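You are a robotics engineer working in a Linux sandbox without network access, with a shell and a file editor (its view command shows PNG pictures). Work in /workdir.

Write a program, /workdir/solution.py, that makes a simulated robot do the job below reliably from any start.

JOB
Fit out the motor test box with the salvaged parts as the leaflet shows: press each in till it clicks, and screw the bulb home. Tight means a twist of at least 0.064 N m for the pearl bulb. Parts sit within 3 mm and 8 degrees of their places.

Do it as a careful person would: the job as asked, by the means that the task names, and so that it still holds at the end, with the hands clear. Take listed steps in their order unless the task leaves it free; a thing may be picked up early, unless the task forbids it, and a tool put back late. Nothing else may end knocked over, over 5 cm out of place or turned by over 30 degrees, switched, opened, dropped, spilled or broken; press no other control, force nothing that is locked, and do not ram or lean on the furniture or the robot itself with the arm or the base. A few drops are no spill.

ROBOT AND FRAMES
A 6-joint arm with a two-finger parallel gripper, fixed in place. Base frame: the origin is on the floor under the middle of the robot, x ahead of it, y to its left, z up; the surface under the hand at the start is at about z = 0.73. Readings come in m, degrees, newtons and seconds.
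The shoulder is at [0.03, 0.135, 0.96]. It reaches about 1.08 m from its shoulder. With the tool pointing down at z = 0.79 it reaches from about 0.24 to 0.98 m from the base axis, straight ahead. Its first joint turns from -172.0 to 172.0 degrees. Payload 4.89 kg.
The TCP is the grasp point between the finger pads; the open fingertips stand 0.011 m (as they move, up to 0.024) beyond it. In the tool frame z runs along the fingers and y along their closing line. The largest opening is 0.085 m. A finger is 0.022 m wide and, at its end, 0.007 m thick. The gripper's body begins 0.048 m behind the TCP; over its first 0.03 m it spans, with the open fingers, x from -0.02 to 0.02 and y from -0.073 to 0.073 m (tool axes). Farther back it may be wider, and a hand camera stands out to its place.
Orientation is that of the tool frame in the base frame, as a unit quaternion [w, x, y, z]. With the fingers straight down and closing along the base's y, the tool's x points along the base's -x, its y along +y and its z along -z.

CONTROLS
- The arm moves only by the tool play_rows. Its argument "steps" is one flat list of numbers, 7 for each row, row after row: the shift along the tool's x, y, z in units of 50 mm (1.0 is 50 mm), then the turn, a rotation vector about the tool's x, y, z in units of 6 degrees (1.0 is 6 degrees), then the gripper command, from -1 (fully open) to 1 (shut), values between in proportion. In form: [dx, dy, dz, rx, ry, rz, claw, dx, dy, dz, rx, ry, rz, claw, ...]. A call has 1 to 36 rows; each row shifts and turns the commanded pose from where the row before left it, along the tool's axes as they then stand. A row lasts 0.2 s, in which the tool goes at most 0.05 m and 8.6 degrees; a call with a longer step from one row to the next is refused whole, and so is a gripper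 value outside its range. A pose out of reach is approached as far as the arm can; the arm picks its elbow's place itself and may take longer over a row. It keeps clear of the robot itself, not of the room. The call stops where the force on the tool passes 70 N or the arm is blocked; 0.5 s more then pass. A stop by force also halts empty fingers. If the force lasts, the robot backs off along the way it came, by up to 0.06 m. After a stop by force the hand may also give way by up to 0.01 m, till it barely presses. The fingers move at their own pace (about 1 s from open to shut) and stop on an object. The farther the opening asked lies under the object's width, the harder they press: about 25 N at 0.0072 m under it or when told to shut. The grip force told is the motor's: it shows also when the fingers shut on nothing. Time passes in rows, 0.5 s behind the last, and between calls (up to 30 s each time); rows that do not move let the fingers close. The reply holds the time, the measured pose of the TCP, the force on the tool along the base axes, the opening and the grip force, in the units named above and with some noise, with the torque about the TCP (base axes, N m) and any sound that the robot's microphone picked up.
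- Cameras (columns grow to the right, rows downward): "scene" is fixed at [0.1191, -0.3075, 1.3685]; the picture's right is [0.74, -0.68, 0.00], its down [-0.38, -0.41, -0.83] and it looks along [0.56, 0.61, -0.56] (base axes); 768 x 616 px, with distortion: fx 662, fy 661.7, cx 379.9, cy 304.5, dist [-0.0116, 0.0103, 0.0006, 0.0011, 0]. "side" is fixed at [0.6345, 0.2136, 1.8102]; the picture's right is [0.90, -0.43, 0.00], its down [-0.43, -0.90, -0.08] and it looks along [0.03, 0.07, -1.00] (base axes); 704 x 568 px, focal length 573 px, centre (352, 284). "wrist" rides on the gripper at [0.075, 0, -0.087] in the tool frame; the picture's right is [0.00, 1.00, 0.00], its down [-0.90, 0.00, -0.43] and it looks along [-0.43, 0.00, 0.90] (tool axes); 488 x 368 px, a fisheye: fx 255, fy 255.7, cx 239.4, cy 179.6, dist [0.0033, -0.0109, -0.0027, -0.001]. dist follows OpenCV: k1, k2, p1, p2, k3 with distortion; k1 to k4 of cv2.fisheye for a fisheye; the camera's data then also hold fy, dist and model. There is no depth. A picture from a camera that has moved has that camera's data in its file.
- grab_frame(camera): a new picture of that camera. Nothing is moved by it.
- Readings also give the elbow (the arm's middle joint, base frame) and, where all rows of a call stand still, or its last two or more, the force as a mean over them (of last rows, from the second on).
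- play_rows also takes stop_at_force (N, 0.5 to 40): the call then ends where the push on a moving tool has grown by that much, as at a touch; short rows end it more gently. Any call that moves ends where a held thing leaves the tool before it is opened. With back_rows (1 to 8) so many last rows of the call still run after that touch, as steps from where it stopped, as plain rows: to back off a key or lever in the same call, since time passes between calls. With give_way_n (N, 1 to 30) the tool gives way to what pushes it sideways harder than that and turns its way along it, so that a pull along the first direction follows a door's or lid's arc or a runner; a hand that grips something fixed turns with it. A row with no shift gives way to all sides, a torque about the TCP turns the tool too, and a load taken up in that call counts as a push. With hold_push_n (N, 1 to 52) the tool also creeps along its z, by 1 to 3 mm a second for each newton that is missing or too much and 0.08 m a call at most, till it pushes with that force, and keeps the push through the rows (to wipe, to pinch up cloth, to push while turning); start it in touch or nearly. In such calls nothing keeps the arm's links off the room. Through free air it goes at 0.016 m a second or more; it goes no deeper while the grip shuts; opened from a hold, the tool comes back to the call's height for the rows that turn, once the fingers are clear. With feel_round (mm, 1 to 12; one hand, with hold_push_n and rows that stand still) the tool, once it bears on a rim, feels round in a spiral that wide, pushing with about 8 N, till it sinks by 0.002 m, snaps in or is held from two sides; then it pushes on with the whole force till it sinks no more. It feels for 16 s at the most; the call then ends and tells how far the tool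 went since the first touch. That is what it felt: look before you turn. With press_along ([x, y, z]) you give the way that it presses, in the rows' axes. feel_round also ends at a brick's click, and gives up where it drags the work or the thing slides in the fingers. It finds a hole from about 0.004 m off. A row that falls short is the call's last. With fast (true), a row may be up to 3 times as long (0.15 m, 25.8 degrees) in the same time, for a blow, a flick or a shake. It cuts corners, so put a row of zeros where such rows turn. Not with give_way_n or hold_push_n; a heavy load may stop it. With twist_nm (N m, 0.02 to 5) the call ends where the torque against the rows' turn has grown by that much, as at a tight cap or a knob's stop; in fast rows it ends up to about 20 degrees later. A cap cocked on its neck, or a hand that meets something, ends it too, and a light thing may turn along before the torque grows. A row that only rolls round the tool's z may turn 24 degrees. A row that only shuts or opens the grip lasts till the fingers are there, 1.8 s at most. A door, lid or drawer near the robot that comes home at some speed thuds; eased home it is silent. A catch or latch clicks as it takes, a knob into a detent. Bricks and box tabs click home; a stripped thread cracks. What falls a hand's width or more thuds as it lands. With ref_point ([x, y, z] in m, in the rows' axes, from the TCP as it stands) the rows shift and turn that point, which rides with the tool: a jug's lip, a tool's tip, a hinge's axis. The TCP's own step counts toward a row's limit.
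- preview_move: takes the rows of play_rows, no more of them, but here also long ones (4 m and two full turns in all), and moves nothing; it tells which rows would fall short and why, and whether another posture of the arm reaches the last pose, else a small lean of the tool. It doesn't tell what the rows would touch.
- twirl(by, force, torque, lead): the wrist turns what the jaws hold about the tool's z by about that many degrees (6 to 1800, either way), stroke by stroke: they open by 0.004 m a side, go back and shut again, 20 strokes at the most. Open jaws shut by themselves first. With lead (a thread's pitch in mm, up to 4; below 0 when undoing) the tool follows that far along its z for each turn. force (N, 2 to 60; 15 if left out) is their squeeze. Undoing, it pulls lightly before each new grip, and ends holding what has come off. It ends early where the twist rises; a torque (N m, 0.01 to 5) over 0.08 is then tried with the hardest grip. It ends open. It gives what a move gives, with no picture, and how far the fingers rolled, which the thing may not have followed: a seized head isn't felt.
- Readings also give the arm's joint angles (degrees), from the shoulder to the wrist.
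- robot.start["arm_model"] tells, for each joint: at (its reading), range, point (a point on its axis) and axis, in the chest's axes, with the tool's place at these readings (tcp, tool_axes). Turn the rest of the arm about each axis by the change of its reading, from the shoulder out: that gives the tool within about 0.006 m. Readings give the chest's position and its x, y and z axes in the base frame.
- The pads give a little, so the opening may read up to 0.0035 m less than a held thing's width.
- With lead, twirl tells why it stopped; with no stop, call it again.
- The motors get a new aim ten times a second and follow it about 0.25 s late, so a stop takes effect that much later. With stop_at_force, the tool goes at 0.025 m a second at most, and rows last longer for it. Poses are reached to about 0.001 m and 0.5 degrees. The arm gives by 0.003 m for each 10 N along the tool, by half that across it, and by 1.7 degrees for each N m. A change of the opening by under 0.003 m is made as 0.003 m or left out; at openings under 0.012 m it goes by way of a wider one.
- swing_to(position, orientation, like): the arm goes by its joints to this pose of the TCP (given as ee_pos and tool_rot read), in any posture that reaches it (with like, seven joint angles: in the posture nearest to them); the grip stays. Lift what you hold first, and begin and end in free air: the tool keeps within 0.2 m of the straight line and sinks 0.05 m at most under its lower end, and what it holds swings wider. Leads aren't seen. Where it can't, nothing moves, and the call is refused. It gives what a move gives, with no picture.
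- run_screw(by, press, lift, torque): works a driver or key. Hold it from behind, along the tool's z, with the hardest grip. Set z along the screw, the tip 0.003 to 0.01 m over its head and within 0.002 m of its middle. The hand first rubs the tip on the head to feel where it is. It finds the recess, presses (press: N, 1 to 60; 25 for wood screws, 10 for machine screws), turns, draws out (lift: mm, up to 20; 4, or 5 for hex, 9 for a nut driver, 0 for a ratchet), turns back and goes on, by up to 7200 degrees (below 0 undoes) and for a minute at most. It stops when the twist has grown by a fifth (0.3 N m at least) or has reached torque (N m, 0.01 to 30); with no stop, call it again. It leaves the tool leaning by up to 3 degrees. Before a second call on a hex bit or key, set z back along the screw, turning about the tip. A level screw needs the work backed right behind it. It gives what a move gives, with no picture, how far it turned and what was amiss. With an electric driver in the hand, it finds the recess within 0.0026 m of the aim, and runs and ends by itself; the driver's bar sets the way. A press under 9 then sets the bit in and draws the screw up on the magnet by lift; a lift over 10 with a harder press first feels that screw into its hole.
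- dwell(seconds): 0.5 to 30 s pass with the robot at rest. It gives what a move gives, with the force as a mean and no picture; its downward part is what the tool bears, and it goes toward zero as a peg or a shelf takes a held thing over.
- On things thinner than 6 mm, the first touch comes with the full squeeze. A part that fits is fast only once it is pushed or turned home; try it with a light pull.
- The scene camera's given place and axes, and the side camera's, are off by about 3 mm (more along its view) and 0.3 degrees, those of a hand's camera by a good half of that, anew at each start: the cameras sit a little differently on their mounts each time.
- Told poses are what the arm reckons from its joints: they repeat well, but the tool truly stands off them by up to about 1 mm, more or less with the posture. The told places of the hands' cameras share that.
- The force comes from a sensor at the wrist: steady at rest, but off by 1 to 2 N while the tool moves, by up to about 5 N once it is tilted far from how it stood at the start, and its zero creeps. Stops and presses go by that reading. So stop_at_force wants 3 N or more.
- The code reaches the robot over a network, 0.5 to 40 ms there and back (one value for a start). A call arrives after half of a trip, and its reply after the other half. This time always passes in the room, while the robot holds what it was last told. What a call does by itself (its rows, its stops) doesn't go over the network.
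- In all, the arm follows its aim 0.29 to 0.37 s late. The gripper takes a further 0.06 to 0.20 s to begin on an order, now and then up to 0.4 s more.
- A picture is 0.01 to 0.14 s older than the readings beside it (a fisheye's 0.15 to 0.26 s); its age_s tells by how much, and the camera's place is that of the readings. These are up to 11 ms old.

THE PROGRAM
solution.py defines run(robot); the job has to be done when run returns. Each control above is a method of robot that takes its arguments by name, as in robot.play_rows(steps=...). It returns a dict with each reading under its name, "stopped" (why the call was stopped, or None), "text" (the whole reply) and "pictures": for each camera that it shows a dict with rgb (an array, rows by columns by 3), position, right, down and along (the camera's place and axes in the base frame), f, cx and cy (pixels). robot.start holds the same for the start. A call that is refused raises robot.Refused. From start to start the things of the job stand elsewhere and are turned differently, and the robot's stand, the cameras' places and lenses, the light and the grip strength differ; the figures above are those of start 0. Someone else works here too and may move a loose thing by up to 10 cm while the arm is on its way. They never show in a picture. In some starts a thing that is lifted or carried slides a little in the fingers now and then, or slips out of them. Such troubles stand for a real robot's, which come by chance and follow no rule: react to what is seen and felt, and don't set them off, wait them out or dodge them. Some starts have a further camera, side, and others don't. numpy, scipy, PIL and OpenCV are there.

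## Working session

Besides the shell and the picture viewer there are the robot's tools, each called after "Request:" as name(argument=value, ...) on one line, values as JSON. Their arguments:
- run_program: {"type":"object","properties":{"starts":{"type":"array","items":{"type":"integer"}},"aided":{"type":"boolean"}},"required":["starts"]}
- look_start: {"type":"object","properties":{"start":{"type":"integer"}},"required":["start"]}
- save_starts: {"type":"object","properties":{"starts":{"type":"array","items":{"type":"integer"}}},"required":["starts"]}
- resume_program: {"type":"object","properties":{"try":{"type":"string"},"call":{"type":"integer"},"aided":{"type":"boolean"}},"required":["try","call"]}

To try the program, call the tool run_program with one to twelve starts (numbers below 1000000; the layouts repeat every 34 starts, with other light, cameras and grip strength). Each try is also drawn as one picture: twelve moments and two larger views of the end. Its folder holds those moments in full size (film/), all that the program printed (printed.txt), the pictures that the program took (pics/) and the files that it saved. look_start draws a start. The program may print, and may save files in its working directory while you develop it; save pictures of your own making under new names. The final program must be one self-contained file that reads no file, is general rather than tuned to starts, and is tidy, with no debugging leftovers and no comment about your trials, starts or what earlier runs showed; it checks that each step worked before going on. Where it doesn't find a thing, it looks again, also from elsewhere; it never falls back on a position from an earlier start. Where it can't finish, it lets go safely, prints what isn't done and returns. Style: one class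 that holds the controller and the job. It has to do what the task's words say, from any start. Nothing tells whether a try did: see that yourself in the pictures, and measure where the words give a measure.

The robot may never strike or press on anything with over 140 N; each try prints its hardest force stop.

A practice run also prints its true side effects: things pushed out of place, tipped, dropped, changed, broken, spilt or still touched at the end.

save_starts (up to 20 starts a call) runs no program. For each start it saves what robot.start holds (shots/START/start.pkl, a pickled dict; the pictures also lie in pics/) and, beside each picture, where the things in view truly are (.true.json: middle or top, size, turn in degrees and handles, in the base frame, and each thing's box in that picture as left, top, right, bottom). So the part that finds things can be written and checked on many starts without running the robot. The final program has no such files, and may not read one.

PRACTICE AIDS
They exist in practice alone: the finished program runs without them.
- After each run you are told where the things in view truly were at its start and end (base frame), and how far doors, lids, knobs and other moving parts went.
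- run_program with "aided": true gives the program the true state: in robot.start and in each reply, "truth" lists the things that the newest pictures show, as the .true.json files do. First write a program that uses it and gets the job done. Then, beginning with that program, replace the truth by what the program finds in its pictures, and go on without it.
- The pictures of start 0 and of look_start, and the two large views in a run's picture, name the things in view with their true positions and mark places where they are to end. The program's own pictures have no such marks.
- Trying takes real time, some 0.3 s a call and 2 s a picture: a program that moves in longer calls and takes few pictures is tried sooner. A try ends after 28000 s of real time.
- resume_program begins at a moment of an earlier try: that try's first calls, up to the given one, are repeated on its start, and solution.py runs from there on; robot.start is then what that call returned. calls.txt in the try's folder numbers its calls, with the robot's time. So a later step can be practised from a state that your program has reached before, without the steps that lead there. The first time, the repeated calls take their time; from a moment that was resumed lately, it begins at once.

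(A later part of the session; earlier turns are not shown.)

View /workdir/pics/a.png

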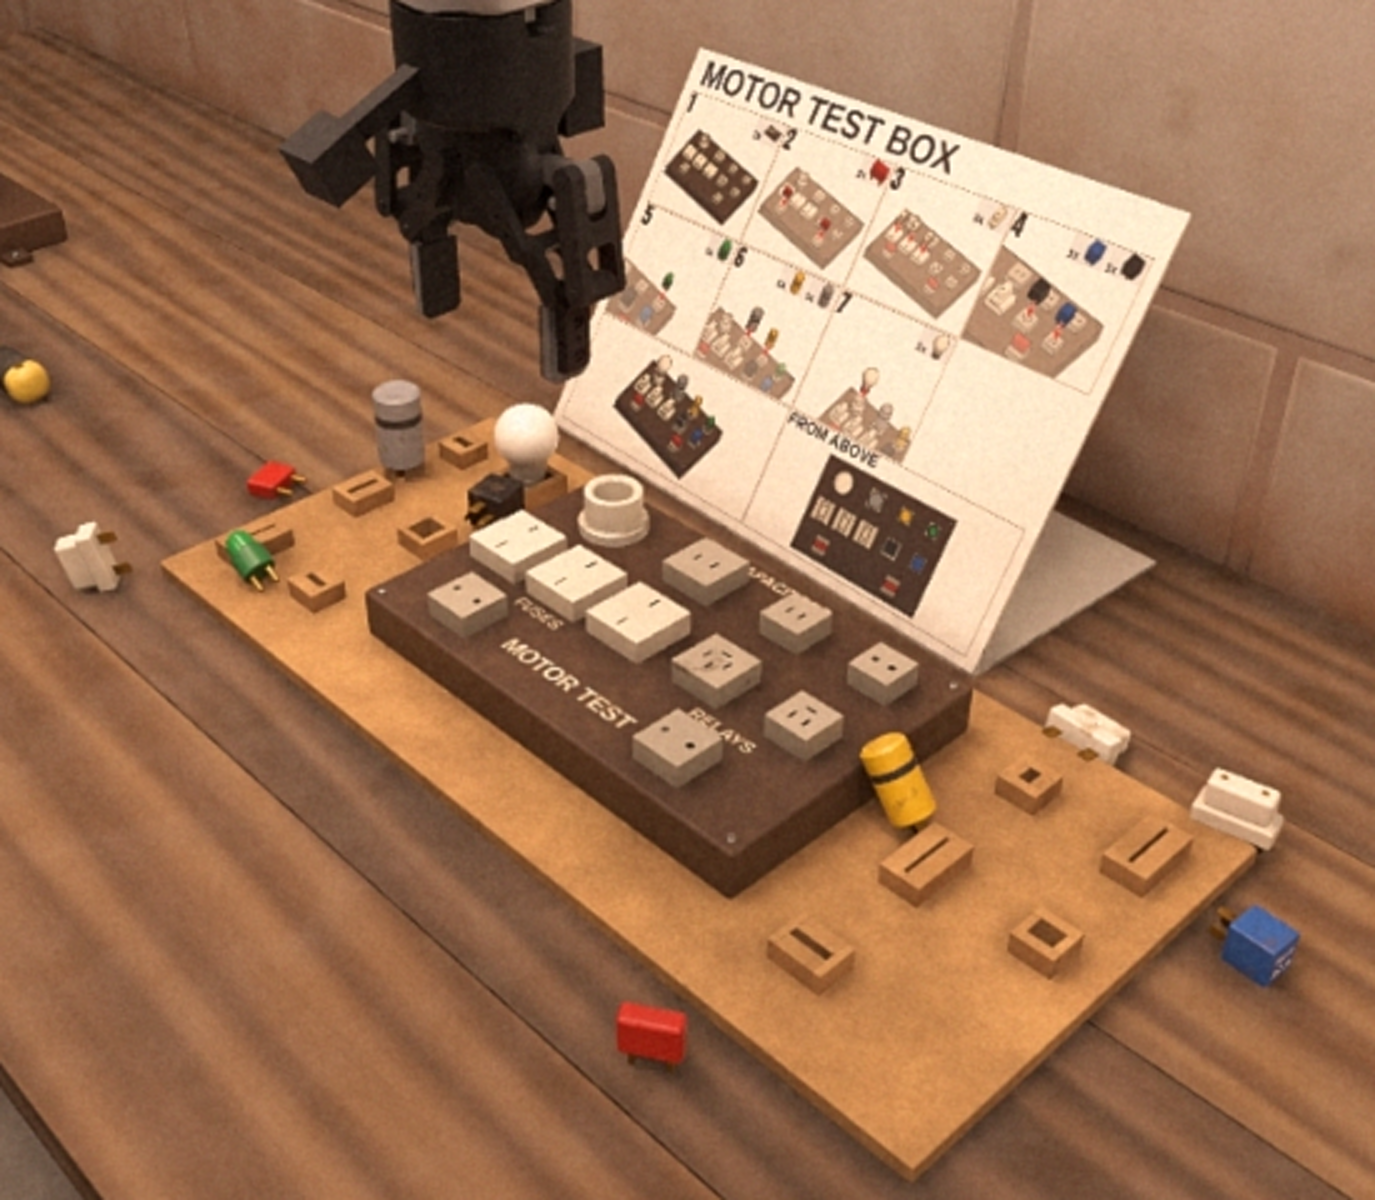

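View /workdir/pics/b.png

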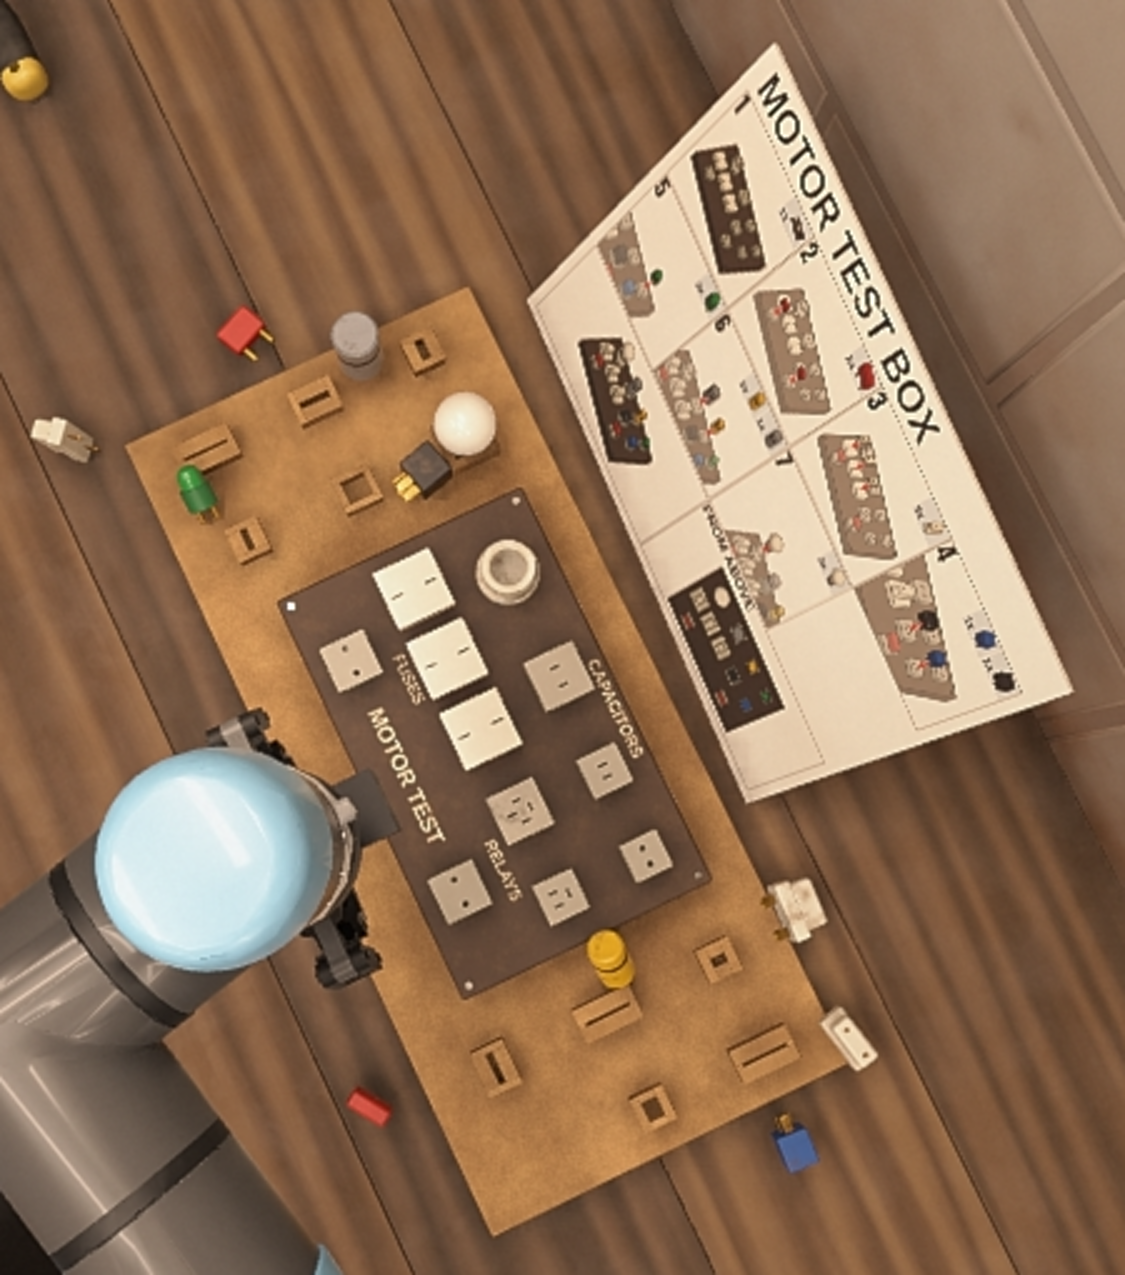

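```bash
cd /workdir; cat > survey.py <<'E'
import json,pickle,numpy as np
ab={'porcelain fuse':'F','black relay':'K','blue relay':'B','grey capacitor':'G','yellow capacitor':'Y','green pilot light':'P','red jumper link':'J','pearl bulb':'U'}
for s in range(34):
    seen={}
    st=pickle.load(open(f'shots/{s}/start.pkl','rb'))
    for c in st['pictures']:
        d=json.load(open(f'shots/{s}/pics/000_{c}.true.json'))
        for t in d['things']:
            k=(t['name'],tuple(t.get('centre',t.get('top',[]))))
            seen[k]=t
    box=[t for t in seen.values() if t['name']=='motor test box'][0]
    lf=[t for t in seen.values() if t['name']=='leaflet']
    print(s,'box',box['centre'],box['yaw'],box['size'],'lf',[(l['centre'][:2],l['yaw']) for l in lf],'ee',st['ee_pos'],len(st['pictures']),' '.join(f"{ab[t['name']]}{t['tilt']}" for t in seen.values() if t['name'] in ab), [t['name'] for t in seen.values() if t['name'] not in ab and t['name'] not in('motor test box','leaflet','fittings board')])
E
python3 survey.py
```

```text
0 box [0.67, 0.27, 0.773] -90.0 [0.32, 0.2, 0.063] lf [([0.928, 0.353], -93.0)] ee [0.5471, 0.247, 1.0323] 3 F100 F103 F0 K90 B90 G0 Y35 P63 J90 J0 U0 []
1 box [0.62, 0.07, 0.773] -90.0 [0.32, 0.2, 0.063] lf [] ee [0.4336, -0.1593, 1.038] 3 F98 F98 F180 K6 B0 G0 Y0 P0 J90 J0 U0 []
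2 box [0.62, 0.07, 0.773] -90.0 [0.32, 0.2, 0.063] lf [([0.88, 0.07], -90.0)] ee [0.5465, 0.1234, 1.0129] 3 F98 F0 F0 K90 B0 G0 Y0 P0 J90 J0 U0 []
3 box [0.62, 0.32, 0.773] -90.0 [0.32, 0.2, 0.063] lf [] ee [0.5594, 0.0308, 1.0226] 3 F98 F98 F103 K0 B0 G90 Y0 P90 J90 J0 U0 []
4 box [0.62, 0.37, 0.773] -90.0 [0.32, 0.2, 0.063] lf [] ee [0.5746, 0.0818, 1.0902] 3 F0 F180 F98 K0 B0 G0 Y0 P0 J90 J0 U0 []
5 box [0.62, -0.13, 0.773] -90.0 [0.32, 0.2, 0.063] lf [] ee [0.5402, 0.1487, 1.0346] 3 F98 F98 F0 K5 B90 G90 Y66 P0 J0 J0 U0 []Traceback (most recent call last):
  File "/workdir/survey.py", line 11, in <module>
    box=[t for t in seen.values() if t['name']=='motor test box'][0]
        ~~~~~~~~~~~~~~~~~~~~~~~~~~~~~~~~~~~~~~~~~~~~~~~~~~~~~~~~~^^^
IndexError: list index out of range
```

```bash
cd /workdir; python3 -c "
import pickle,numpy as np,cv2
np.set_printoptions(precision=2,suppress=True)
ims=[];ims2=[]
for s in range(34):
    st=pickle.load(open(f'shots/{s}/start.pkl','rb'))
    p=st['pictures']
    print(s,*[(p[c]['position'],p[c]['along'],int(p[c]['f']),p[c]['rgb'].shape[:2]) for c in ('scene','side') if c in p],p['wrist']['f'],p['wrist']['rgb'].shape[:2],p['wrist'].get('model'),st['chest position'][2]) if s<14 else 0
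    ims.append(cv2.resize(p['scene']['rgb'][...,::-1],(480,385),interpolation=cv2.INTER_AREA))
cv2.imwrite('pics/a.png',np.vstack([np.hstack(ims[i*4+1:i*4+5]) for i in range(4)]))
" | sed 's/array//g'
```

```text
0 (([ 0.12, -0.31,  1.37]), ([ 0.56,  0.61, -0.56]), 662, (616, 768)) (([0.63, 0.21, 1.81]), ([ 0.03,  0.07, -1.  ]), 572, (568, 704)) 255.0 (368, 488) fisheye 0.9599
1 (([0.09, 0.86, 1.7 ]), ([ 0.41, -0.61, -0.67]), 813, (616, 768)) (([0.38, 0.09, 1.76]), ([ 0.23, -0.01, -0.97]), 732, (568, 704)) 255.0 (368, 488) fisheye 0.9601
2 (([ 0.2 , -0.59,  1.38]), ([ 0.48,  0.66, -0.57]), 721, (616, 768)) (([0.63, 0.16, 1.8 ]), ([-0.06, -0.12, -0.99]), 487, (568, 704)) 255.0 (368, 488) fisheye 0.9601
3 (([-0.03,  1.23,  2.1 ]), ([ 0.36, -0.58, -0.73]), 813, (616, 768)) (([0.36, 0.42, 1.74]), ([ 0.26, -0.13, -0.96]), 603, (568, 704)) 255.0 (368, 488) fisheye 0.96
4 (([-0.05,  1.08,  1.69]), ([ 0.52, -0.55, -0.65]), 813, (616, 768)) (([0.43, 0.49, 1.77]), ([ 0.19, -0.14, -0.97]), 614, (568, 704)) 255.0 (368, 488) fisheye 0.9601
5 (([-0.05, -1.18,  2.04]), ([ 0.38,  0.62, -0.69]), 813, (616, 768)) (([ 0.34, -0.35,  1.77]), ([ 0.27,  0.13, -0.95]), 690, (568, 704)) 255.0 (368, 488) fisheye 0.96
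6 (([0.21, 0.75, 1.43]), ([ 0.38, -0.7 , -0.6 ]), 751, (616, 768)) (([0.28, 0.15, 1.78]), ([ 0.31, -0.11, -0.94]), 648, (568, 704)) 255.0 (368, 488) fisheye 0.96
7 (([ 0.09, -0.27,  1.38]), ([ 0.61,  0.57, -0.55]), 791, (616, 768)) (([0.67, 0.26, 1.8 ]), ([-0.05,  0.07, -1.  ]), 574, (568, 704)) 255.0 (368, 488) fisheye 0.9599
8 (([0.21, 0.94, 1.54]), ([ 0.38, -0.59, -0.71]), 651, (616, 768)) (([0.72, 0.26, 1.79]), ([-0.2 ,  0.11, -0.97]), 587, (568, 704)) 255.0 (368, 488) fisheye 0.96
9 (([0.25, 0.97, 1.55]), ([ 0.35, -0.56, -0.75]), 639, (616, 768)) (([0.73, 0.62, 1.77]), ([-0.14, -0.2 , -0.97]), 548, (568, 704)) 255.0 (368, 488) fisheye 0.96
10 (([ 0.42, -0.11,  1.64]), ([ 0.29,  0.46, -0.84]), 680, (616, 768)) (([0.25, 0.56, 2.09]), ([ 0.31, -0.17, -0.94]), 780, (568, 704)) 255.0 (368, 488) fisheye 0.9599
11 (([0.3 , 0.82, 1.58]), ([ 0.32, -0.53, -0.79]), 633, (616, 768)) (([0.69, 0.34, 1.78]), ([-0.14,  0.04, -0.99]), 636, (568, 704)) 255.0 (368, 488) fisheye 0.9601
12 (([0.19, 0.93, 1.5 ]), ([ 0.45, -0.6 , -0.66]), 706, (616, 768)) (([0.38, 0.35, 1.83]), ([ 0.22, -0.  , -0.98]), 748, (568, 704)) 255.0 (368, 488) fisheye 0.9598
13 (([ 0.14, -0.11,  1.64]), ([ 0.51,  0.41, -0.76]), 813, (616, 768)) (([0.18, 0.58, 2.15]), ([ 0.29, -0.15, -0.95]), 780, (568, 704)) 255.0 (368, 488) fisheye 0.9601
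```

View /workdir/pics/a.png

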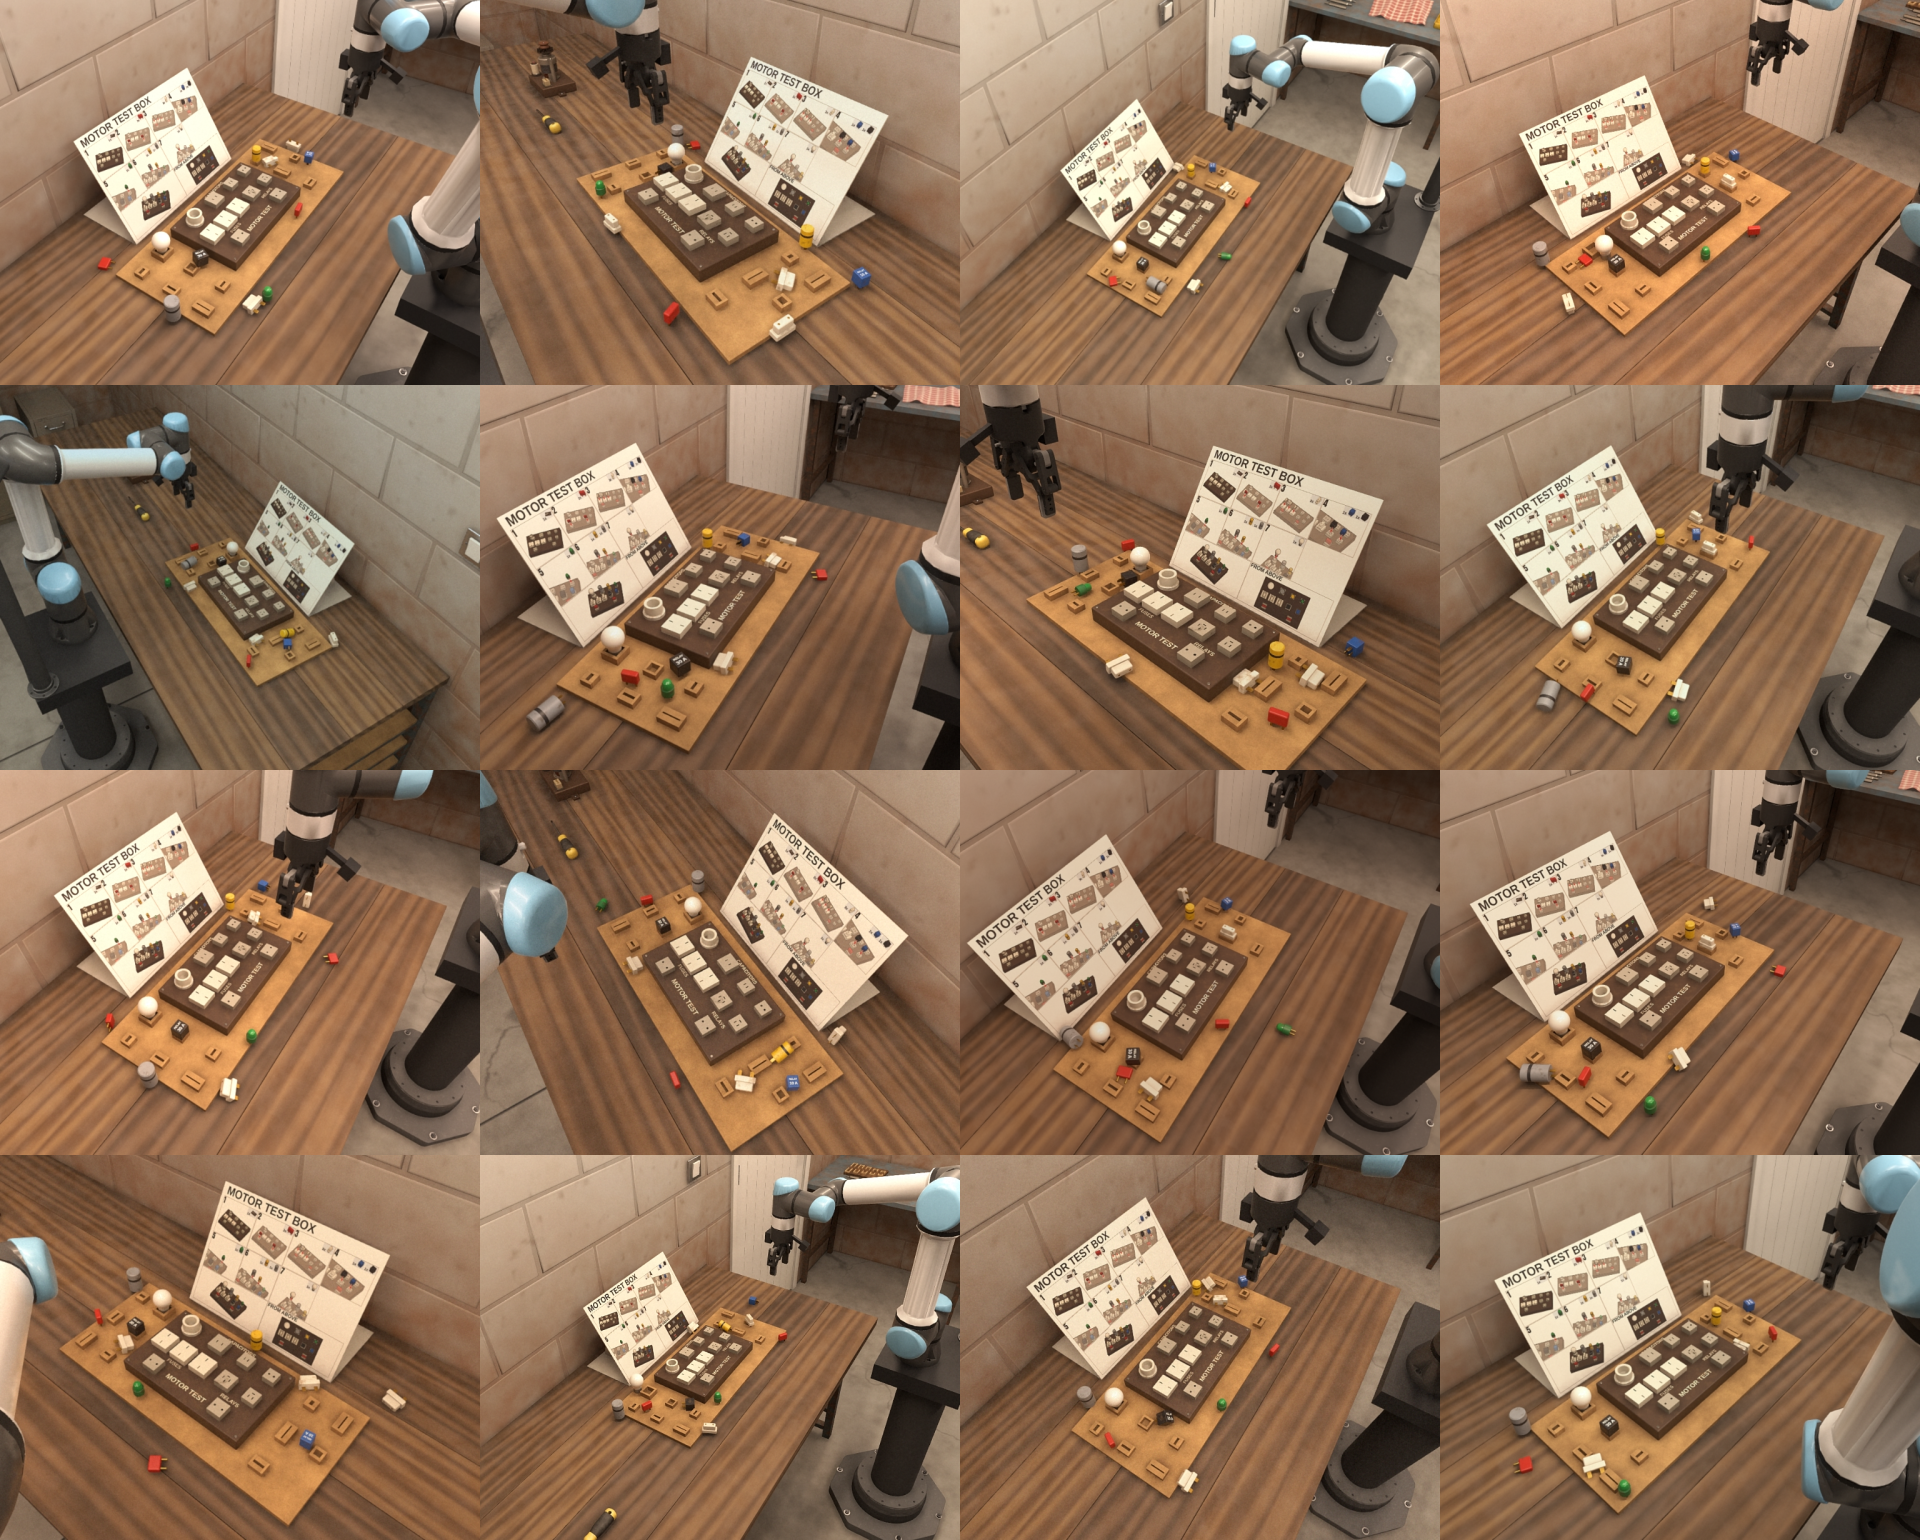

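```bash
cd /workdir; cat > survey.py <<'E'
import json,pickle,numpy as np
ab={'porcelain fuse':'F','black relay':'K','blue relay':'B','grey capacitor':'G','yellow capacitor':'Y','green pilot light':'P','red jumper link':'J','pearl bulb':'U'}
allp=[]
for s in range(34):
    seen={}
    st=pickle.load(open(f'shots/{s}/start.pkl','rb'))
    for c in st['pictures']:
        d=json.load(open(f'shots/{s}/pics/000_{c}.true.json'))
        for t in d['things']:
            k=(t['name'],tuple(t.get('centre',t.get('top',[]))))
            seen[k]=t
    box=[t for t in seen.values() if t['name']=='motor test box']
    lf=[t for t in seen.values() if t['name']=='leaflet']
    allp+=[t['centre'] for t in seen.values() if t['name'] in ab]
    print(s,'box',[(b['centre'][:2],b['yaw']) for b in box],'lf',[(l['centre'][:2],l['yaw']) for l in lf],len(st['pictures']),' '.join(f"{ab[t['name']]}{t['tilt']}" for t in seen.values() if t['name'] in ab), [t['name'] for t in seen.values() if t['name'] not in ab and t['name'] not in('motor test box','leaflet','fittings board')])
allp=np.array(allp);print(allp.min(0),allp.max(0),np.hypot(allp[:,0],allp[:,1]).max(),np.hypot(allp[:,0],allp[:,1]).min())
E
python3 survey.py
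```

```text
0 box [([0.67, 0.27], -90.0)] lf [([0.928, 0.353], -93.0)] 3 F100 F103 F0 K90 B90 G0 Y35 P63 J90 J0 U0 []
1 box [([0.62, 0.07], -90.0)] lf [] 3 F98 F98 F180 K6 B0 G0 Y0 P0 J90 J0 U0 []
2 box [([0.62, 0.07], -90.0)] lf [([0.88, 0.07], -90.0)] 3 F98 F0 F0 K90 B0 G0 Y0 P0 J90 J0 U0 []
3 box [([0.62, 0.32], -90.0)] lf [] 3 F98 F98 F103 K0 B0 G90 Y0 P90 J90 J0 U0 []
4 box [([0.62, 0.37], -90.0)] lf [] 3 F0 F180 F98 K0 B0 G0 Y0 P0 J90 J0 U0 []
5 box [([0.62, -0.13], -90.0)] lf [] 3 F98 F98 F0 K5 B90 G90 Y66 P0 J0 J0 U0 []
6 box [] lf [] 3 F98 F98 F100 K0 B90 G90 Y0 P0 J0 J90 U0 []
7 box [([0.62, 0.27], -90.0)] lf [] 3 F93 F98 F98 K90 B90 G0 Y0 P90 J0 J0 U0 []
8 box [([0.62, 0.37], -90.0)] lf [] 3 F0 F99 F0 K0 B0 G90 Y0 P0 J5 J0 U0 []
9 box [([0.62, 0.42], -90.0)] lf [] 3 F65 F60 F103 K0 B90 G0 Y0 P0 J90 J90 U0 []
10 box [([0.67, 0.32], -90.0)] lf [] 3 F101 F98 F103 K0 B0 G0 Y69 P90 J0 J0 U0 []
11 box [] lf [] 3 F0 F98 F103 K0 B7 G112 Y0 P90 J90 J0 U0 []
12 box [([0.67, 0.37], -90.0)] lf [] 3 F0 F104 F98 K0 B0 G90 Y0 P0 J0 J90 U0 []
13 box [] lf [] 3 F98 F98 F98 K0 B0 G0 Y0 P0 J0 J90 U0 []
14 box [([0.67, 0.37], -90.0)] lf [] 3 F51 F0 F0 K90 B90 G0 Y69 P0 J0 J0 U0 []
15 box [([0.62, 0.27], -90.0)] lf [] 3 F98 F63 F58 K53 B0 G0 Y0 P0 J0 J0 U0 []
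16 box [([0.62, -0.03], -90.0)] lf [] 3 F98 F62 F103 K0 B0 G0 Y0 P0 J90 J0 U0 []
17 box [] lf [] 3 F0 F98 F0 K5 B90 G90 Y39 P0 J0 J0 U0 []
18 box [([0.62, 0.37], -90.0)] lf [] 3 F0 F99 F98 K0 B90 G0 Y0 P0 J0 J90 U0 []
19 box [([0.72, 0.32], -90.0)] lf [] 3 F0 F103 F61 K0 B0 G0 Y11 P0 J0 J0 U0 []
20 box [] lf [] 3 F98 F98 F3 K0 B0 G90 Y0 P0 J0 J0 U0 []
21 box [([0.72, 0.27], -90.0)] lf [] 3 F0 F98 F180 K0 B0 G90 Y90 P0 J0 J0 U0 []
22 box [] lf [] 3 F0 F103 F103 K0 B0 G0 Y0 P0 J0 J0 U0 []
23 box [] lf [] 3 F0 F98 F98 K0 B0 G90 Y0 P0 J0 J0 U0 []
24 box [([0.72, 0.27], -90.0)] lf [] 3 F98 F69 F0 K0 B90 G0 Y111 P0 J90 J0 U0 []
25 box [([0.46, 0.488], -45.0)] lf [] 3 F90 F98 F98 K54 B0 G0 Y90 P0 J0 J0 U0 []
26 box [] lf [] 3 F0 F98 F57 K90 B0 G0 Y31 P90 J90 J0 U0 []
27 box [([0.67, 0.12], -90.0)] lf [([0.935, 0.01], -90.0)] 3 F62 F98 F98 K90 B0 G90 Y0 P0 J0 J90 U0 []
28 box [([0.62, 0.17], -90.0)] lf [] 3 F0 F103 F180 K0 B90 G90 Y0 P0 J0 J0 U0 []
29 box [] lf [] 3 F0 F102 F58 K0 B0 G0 Y0 P0 J0 J0 U0 []
30 box [] lf [] 3 F0 F98 F0 K0 B0 G0 Y0 P0 J0 J0 U0 []
31 box [([0.62, 0.17], -90.0)] lf [([0.875, 0.198], -89.0)] 3 F0 F103 F62 K0 B90 G90 Y0 P90 J90 J0 U0 []
32 box [([0.62, 0.37], -90.0)] lf [([0.881, 0.395], -90.0)] 3 F0 F98 F98 K0 B0 G90 Y0 P0 J90 J0 U0 []
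33 box [] lf [] 3 F98 F61 F103 K0 B0 G90 Y39 P0 J0 J0 U0 []
[ 0.116 -0.441  0.736] [0.866 0.824 0.778] 1.0719822759728819 0.42861287894789163
```

Request:
look_start(start=7)

```text
time: 0.0
ee_pos: [0.4234, 0.3986, 1.0522]
tool_rot: [0.0, 0.0, 1.0, 0.0]
ft_force: [0.0, 0.0, 0.0]
ft_torque: [0.0, 0.0, 0.0]
opening: 0.0852
grip_force: 0.1
joint angles: [33.3, 5.5, 0.0, 97.6, 103.1, 90.0, 33.3]
elbow: [0.0901, 0.0278, 1.383]
chest position: [-0.0001, 0.0, 0.9599]
chest axes: [[1.0, 0.0, 0.0], [0.0, 1.0, 0.0], [0.0, 0.0, 1.0]]
pictures: runs/003_start7/pics/000_scene.png, runs/003_start7/pics/000_wrist.png, runs/003_start7/pics/000_side.png
```

View /workdir/runs/003_start7/pics/000_side.png

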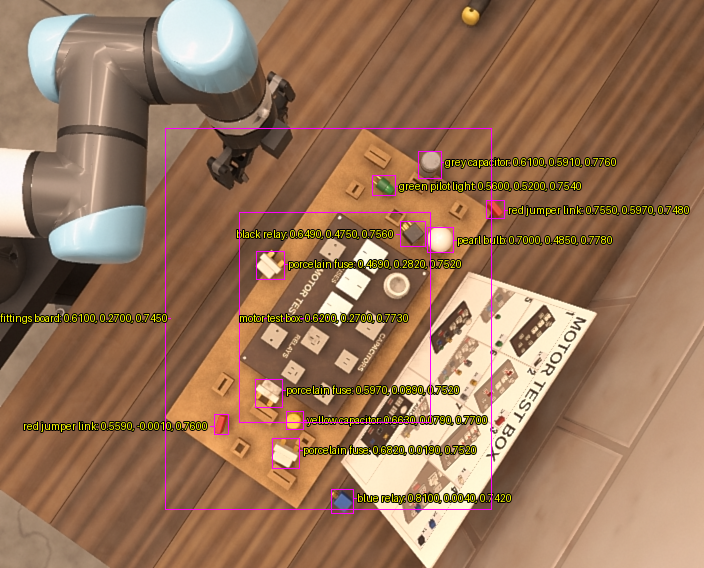

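```bash
cd /workdir; python3 -c "
import pickle,numpy as np,cv2
ims=[]
for s in range(17,34):
    st=pickle.load(open(f'shots/{s}/start.pkl','rb'))
    p=st['pictures']
    ims.append(cv2.resize(p['scene']['rgb'][...,::-1],(480,385),interpolation=cv2.INTER_AREA))
cv2.imwrite('pics/a.png',np.vstack([np.hstack(ims[i*4+1:i*4+5]) for i in range(4)]))
"; ls runs runs/*
```

```text
runs:
003_start7

runs/003_start7:
pics
```

View /workdir/pics/a.png

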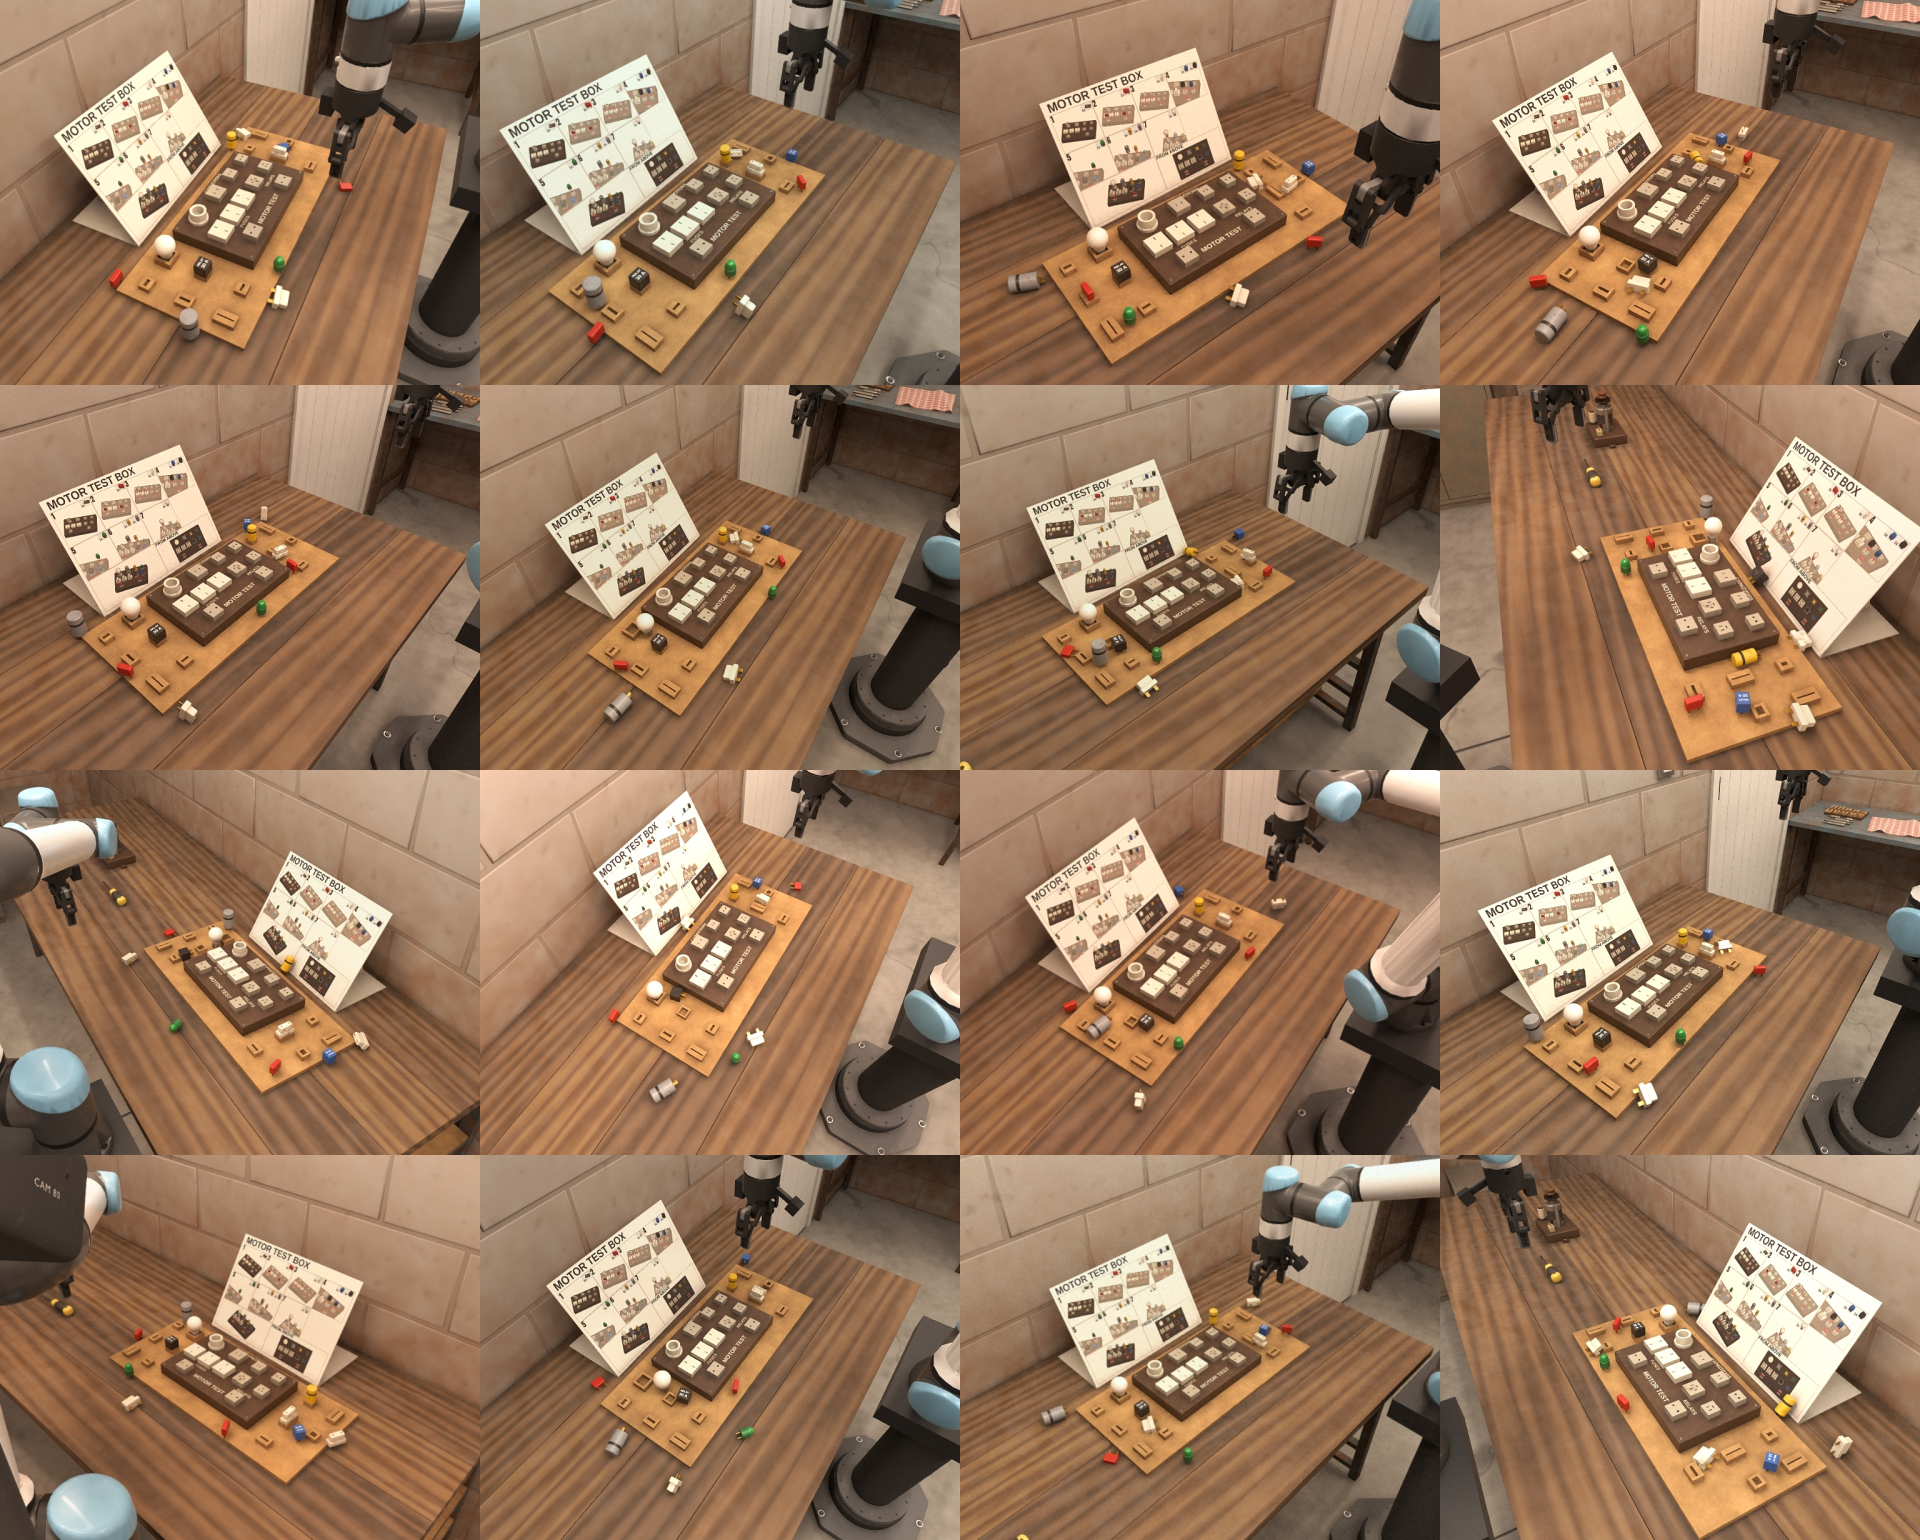

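```bash
mkdir -p /workdir/dev && cd /workdir; cat > dev/base.py <<'E'
import numpy as np, time, pickle, cv2
from scipy.spatial.transform import Rotation as Rot
np.set_printoptions(precision=4,suppress=True,linewidth=200)
def q2R(q): return Rot.from_quat([q[1],q[2],q[3],q[0]]).as_matrix()
def rv(v): return Rot.from_rotvec(v).as_matrix()
def Rz(d): return rv([0,0,np.radians(d)])
def Ry(d): return rv([0,np.radians(d),0])
def Rx(d): return rv([np.radians(d),0,0])
DOWN=np.diag([-1.,1,-1])
CAMP=np.array([0.075,0,-0.087]); CAMA=np.array([-0.432,0,0.902])
class B:
    def __init__(s,robot):
        s.r=robot; s.up(robot.start); s.log=[]
    def up(s,o):
        s.o=o; s.p=np.array(o['ee_pos']); s.R=q2R(o['tool_rot']); return o
    g=-1
    def go(s,p,R=None,step=0.04,ang=7,**kw):
        R=s.R if R is None else R
        p=np.array(p,float)
        w=Rot.from_matrix(s.R.T@R).as_rotvec()
        n=max(1,int(np.ceil(max(np.linalg.norm(p-s.p)/step,np.degrees(np.linalg.norm(w))/ang))))
        rows=[];Rc=s.R.copy();d=(p-s.p)/n
        for i in range(n):
            rows.append([*(Rc.T@d/0.05),*(np.degrees(w/n)/6),s.g]); Rc=Rc@rv(w/n)
        for i in range(0,n,36):
            o=s.up(s.r.play_rows(steps=[float(x) for r in rows[i:i+36] for x in r],**kw))
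            if o['stopped']: print('STOP',o['stopped']);break
        return o
    def grip(s,w):
        s.g=float(np.clip(1-2*w/0.085,-1,1))
        return s.up(s.r.play_rows(steps=[0,0,0,0,0,0,s.g]))
    def snap(s,tag='',cam='wrist'):
        o=s.r.grab_frame(camera=cam)
        s.log.append(dict(tag=tag,cam=cam,pic=o['pictures'][cam],p=s.p.copy(),R=s.R.copy(),o={k:v for k,v in o.items() if k!='pictures'},last={k:v for k,v in s.o.items() if k!='pictures'}))
        return o
    def aim(s,t,R,d):
        return np.array(t)-R@(CAMP+CAMA*d)
    def save(s):
        pickle.dump(s.log,open('log.pkl','wb'))
E
cat dev/base.py - > solution.py <<'E'
def run(robot):
    import os
    print(os.getcwd(), os.cpu_count())
    b=B(robot)
    print(robot.start.keys()); print(robot.start.get('truth'))
    t=time.time(); o=b.go([0.6,0.27,0.98],DOWN); print(time.time()-t); print(o['text']); print(o.keys(), o['pictures'].keys())
    t=time.time(); o=b.snap('over'); print(time.time()-t); print(o['text']); print(o.keys())
    for i in range(3):
        o=b.up(robot.play_rows(steps=[0,0,0,0,0,0,-1])); print(o['time'],b.p,o['tool_rot'])
    for y in (0.37,0.27,0.17):
        for x in (0.63,0.70):
            p=np.array([x,y,0.83]); o=b.go(p,DOWN); print(o['time'],b.p-p,o['tool_rot'],o['joint angles']); o=b.snap('box')
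    b.go([0.6,0.27,0.98],DOWN)
    R=Ry(-25)@DOWN
    for y in (0.25,0.35,0.45):
        for x,z in ((0.79,0.86),(0.84,0.95)):
            p=np.array([x,y,z]); o=b.go(p,R); print(o['time'],b.p-p,o['tool_rot'],o['joint angles']); b.snap('leaf')
    b.go([0.5,0.1,1.1],DOWN)
    print(robot.preview_move(steps=[0,0,0,0,0,40,-1, -20,0,0,0,0,0,-1]))
    b.save()
E
```

```text
(no output)
```

Request:
run_program(starts=[0], aided=true)

```text
start 0: the program ran to its end; ended at 24 s after 32 calls; force stops 0; side effects: none; picture: runs/004_start0/film.png
truly, at the start (base frame, m): porcelain fuse middle [0.817, 0.062, 0.741], turned -3.0 degrees; porcelain fuse middle [0.479, 0.613, 0.752], turned -131.0 degrees; porcelain fuse middle [0.811, -0.037, 0.75], turned 12.0 degrees; black relay middle [0.707, 0.473, 0.756], turned 25.0 degrees; blue relay middle [0.742, -0.086, 0.742], turned -4.0 degrees; grey capacitor middle [0.705, 0.574, 0.776], turned -144.0 degrees; yellow capacitor middle [0.679, 0.088, 0.768], turned 60.0 degrees; green pilot light middle [0.551, 0.532, 0.757], turned -9.0 degrees; red jumper link middle [0.635, 0.634, 0.736], turned 24.0 degrees; red jumper link middle [0.476, 0.07, 0.748], turned -57.0 degrees; pearl bulb middle [0.75, 0.485, 0.778], turned -90.0 degrees; motor test box middle [0.67, 0.27, 0.773], turned -90.0 degrees; fittings board middle [0.66, 0.27, 0.745], turned -90.0 degrees; leaflet middle [0.928, 0.353, 0.863], turned -93.0 degrees
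truly, at the end (base frame, m): porcelain fuse middle [0.817, 0.062, 0.741], turned -3.0 degrees; porcelain fuse middle [0.479, 0.613, 0.752], turned -131.0 degrees; porcelain fuse middle [0.811, -0.037, 0.75], turned 12.0 degrees; black relay middle [0.707, 0.473, 0.756], turned 25.0 degrees; blue relay middle [0.742, -0.086, 0.742], turned -4.0 degrees; grey capacitor middle [0.705, 0.574, 0.776], turned -144.0 degrees; yellow capacitor middle [0.679, 0.088, 0.768], turned 60.0 degrees; green pilot light middle [0.551, 0.532, 0.757], turned -9.0 degrees; red jumper link middle [0.635, 0.634, 0.736], turned 24.0 degrees; red jumper link middle [0.476, 0.07, 0.748], turned -57.0 degrees; pearl bulb middle [0.75, 0.485, 0.778], turned -90.0 degrees; motor test box middle [0.67, 0.27, 0.773], turned -90.0 degrees; fittings board middle [0.66, 0.27, 0.745], turned -90.0 degrees
66.8, 134.2, 96.9, 15.5]
20.0 [0.0004 0.0001 0.0001] [0.216, 0.0, 0.976, -0.003] [25.7, 50.3, 0.0, 68.7, 141.6, 100.8, 23.5]
21.2 [-0.0011 -0.0007 -0.0003] [0.217, 0.0, 0.976, 0.0] [24.1, 50.9, 0.0, 53.7, 127.6, 99.9, 22.0]
{'stopped': None, 'text': 'would fall short: row 1, 2 (row 1: joint 6 at its end (1 is at the shoulder); short by 0.001 m and 59.0 degrees; no clear posture reaches the last pose from here)', 'would fall short': 'row 1, 2 (row 1: joint 6 at its end (1 is at the shoulder); short by 0.001 m and 59.0 degrees; no clear posture reaches the last pose from here)', 'truth': [{'name': 'porcelain fuse', 'centre': [0.817, 0.062, 0.741], 'size': [0.02, 0.044, 0.041], 'yaw': -3.0, 'tilt': 100, 'foot_top_z': [0.728, 0.754]}, {'name': 'porcelain fuse', 'centre': [0.479, 0.613, 0.752], 'size': [0.02, 0.044, 0.041], 'yaw': -131.0, 'tilt': 103, 'foot_top_z': [0.726, 0.778]}, {'name': 'porcelain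 fuse', 'centre': [0.811, -0.037, 0.75], 'size': [0.02, 0.044, 0.041], 'yaw': 12.0, 'tilt': 0, 'foot_top_z': [0.73, 0.771]}, {'name': 'black relay', 'centre': [0.707, 0.473, 0.756], 'size': [0.029, 0.029, 0.04], 'yaw': 25.0, 'tilt': 90, 'foot_top_z': [0.742, 0.771]}, {'name': 'blue relay', 'centre': [0.742, -0.086, 0.742], 'size': [0.023, 0.025, 0.038], 'yaw': -4.0, 'tilt': 90, 'foot_top_z': [0.73, 0.755]}, {'name': 'grey capacitor', 'centre': [0.705, 0.574, 0.776], 'size': [0.034, 0.034, 0.068], 'yaw': -144.0, 'tilt': 0, 'foot_top_z': [0.742, 0.81]}, {'name': 'yellow capacitor', 'centre': [0.679, 0.088, 0.768], 'size': [0.026, 0.026, 0.056], 'yaw': 60.0, 'tilt': 35, 'foot_top_z': [0.735, 0.801]}, {'name': 'green pilot light', 'centre': [0.551, 0.532, 0.757], 'size': [0.024, 0.024, 0.046], 'yaw': -9.0, 'tilt': 63, 'foot_top_z': [0.733, 0.781]}, {'name': 'red jumper link', 'centre': [0.635, 0.634, 0.736], 'size': [0.032, 0.013, 0.036], 'yaw': 24.0, 'tilt': 90, 'foot_top_z': [0.73, 0.743]}, {'name': 'red jumper link', 'centre': [0.476, 0.07, 0.748], 'size': [0.032, 0.013, 0.036], 'yaw': -57.0, 'tilt': 0, 'foot_top_z': [0.73, 0.766]}, {'name': 'pearl bulb', 'centre': [0.75, 0.485, 0.778], 'size': [0.045, 0.045, 0.072], 'yaw': -90.0, 'tilt': 0, 'foot_top_z': [0.742, 0.813]}, {'name': 'motor test box', 'centre': [0.67, 0.27, 0.773], 'size': [0.32, 0.2, 0.063], 'yaw': -90.0, 'tilt': 0, 'foot_top_z': [0.742, 0.805]}, {'name': 'fittings board', 'centre': [0.66, 0.27, 0.745], 'size': [0.65, 0.29, 0.03], 'yaw': -90.0, 'tilt': 0, 'foot_top_z': [0.73, 0.76]}], 'pictures': {}}
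```

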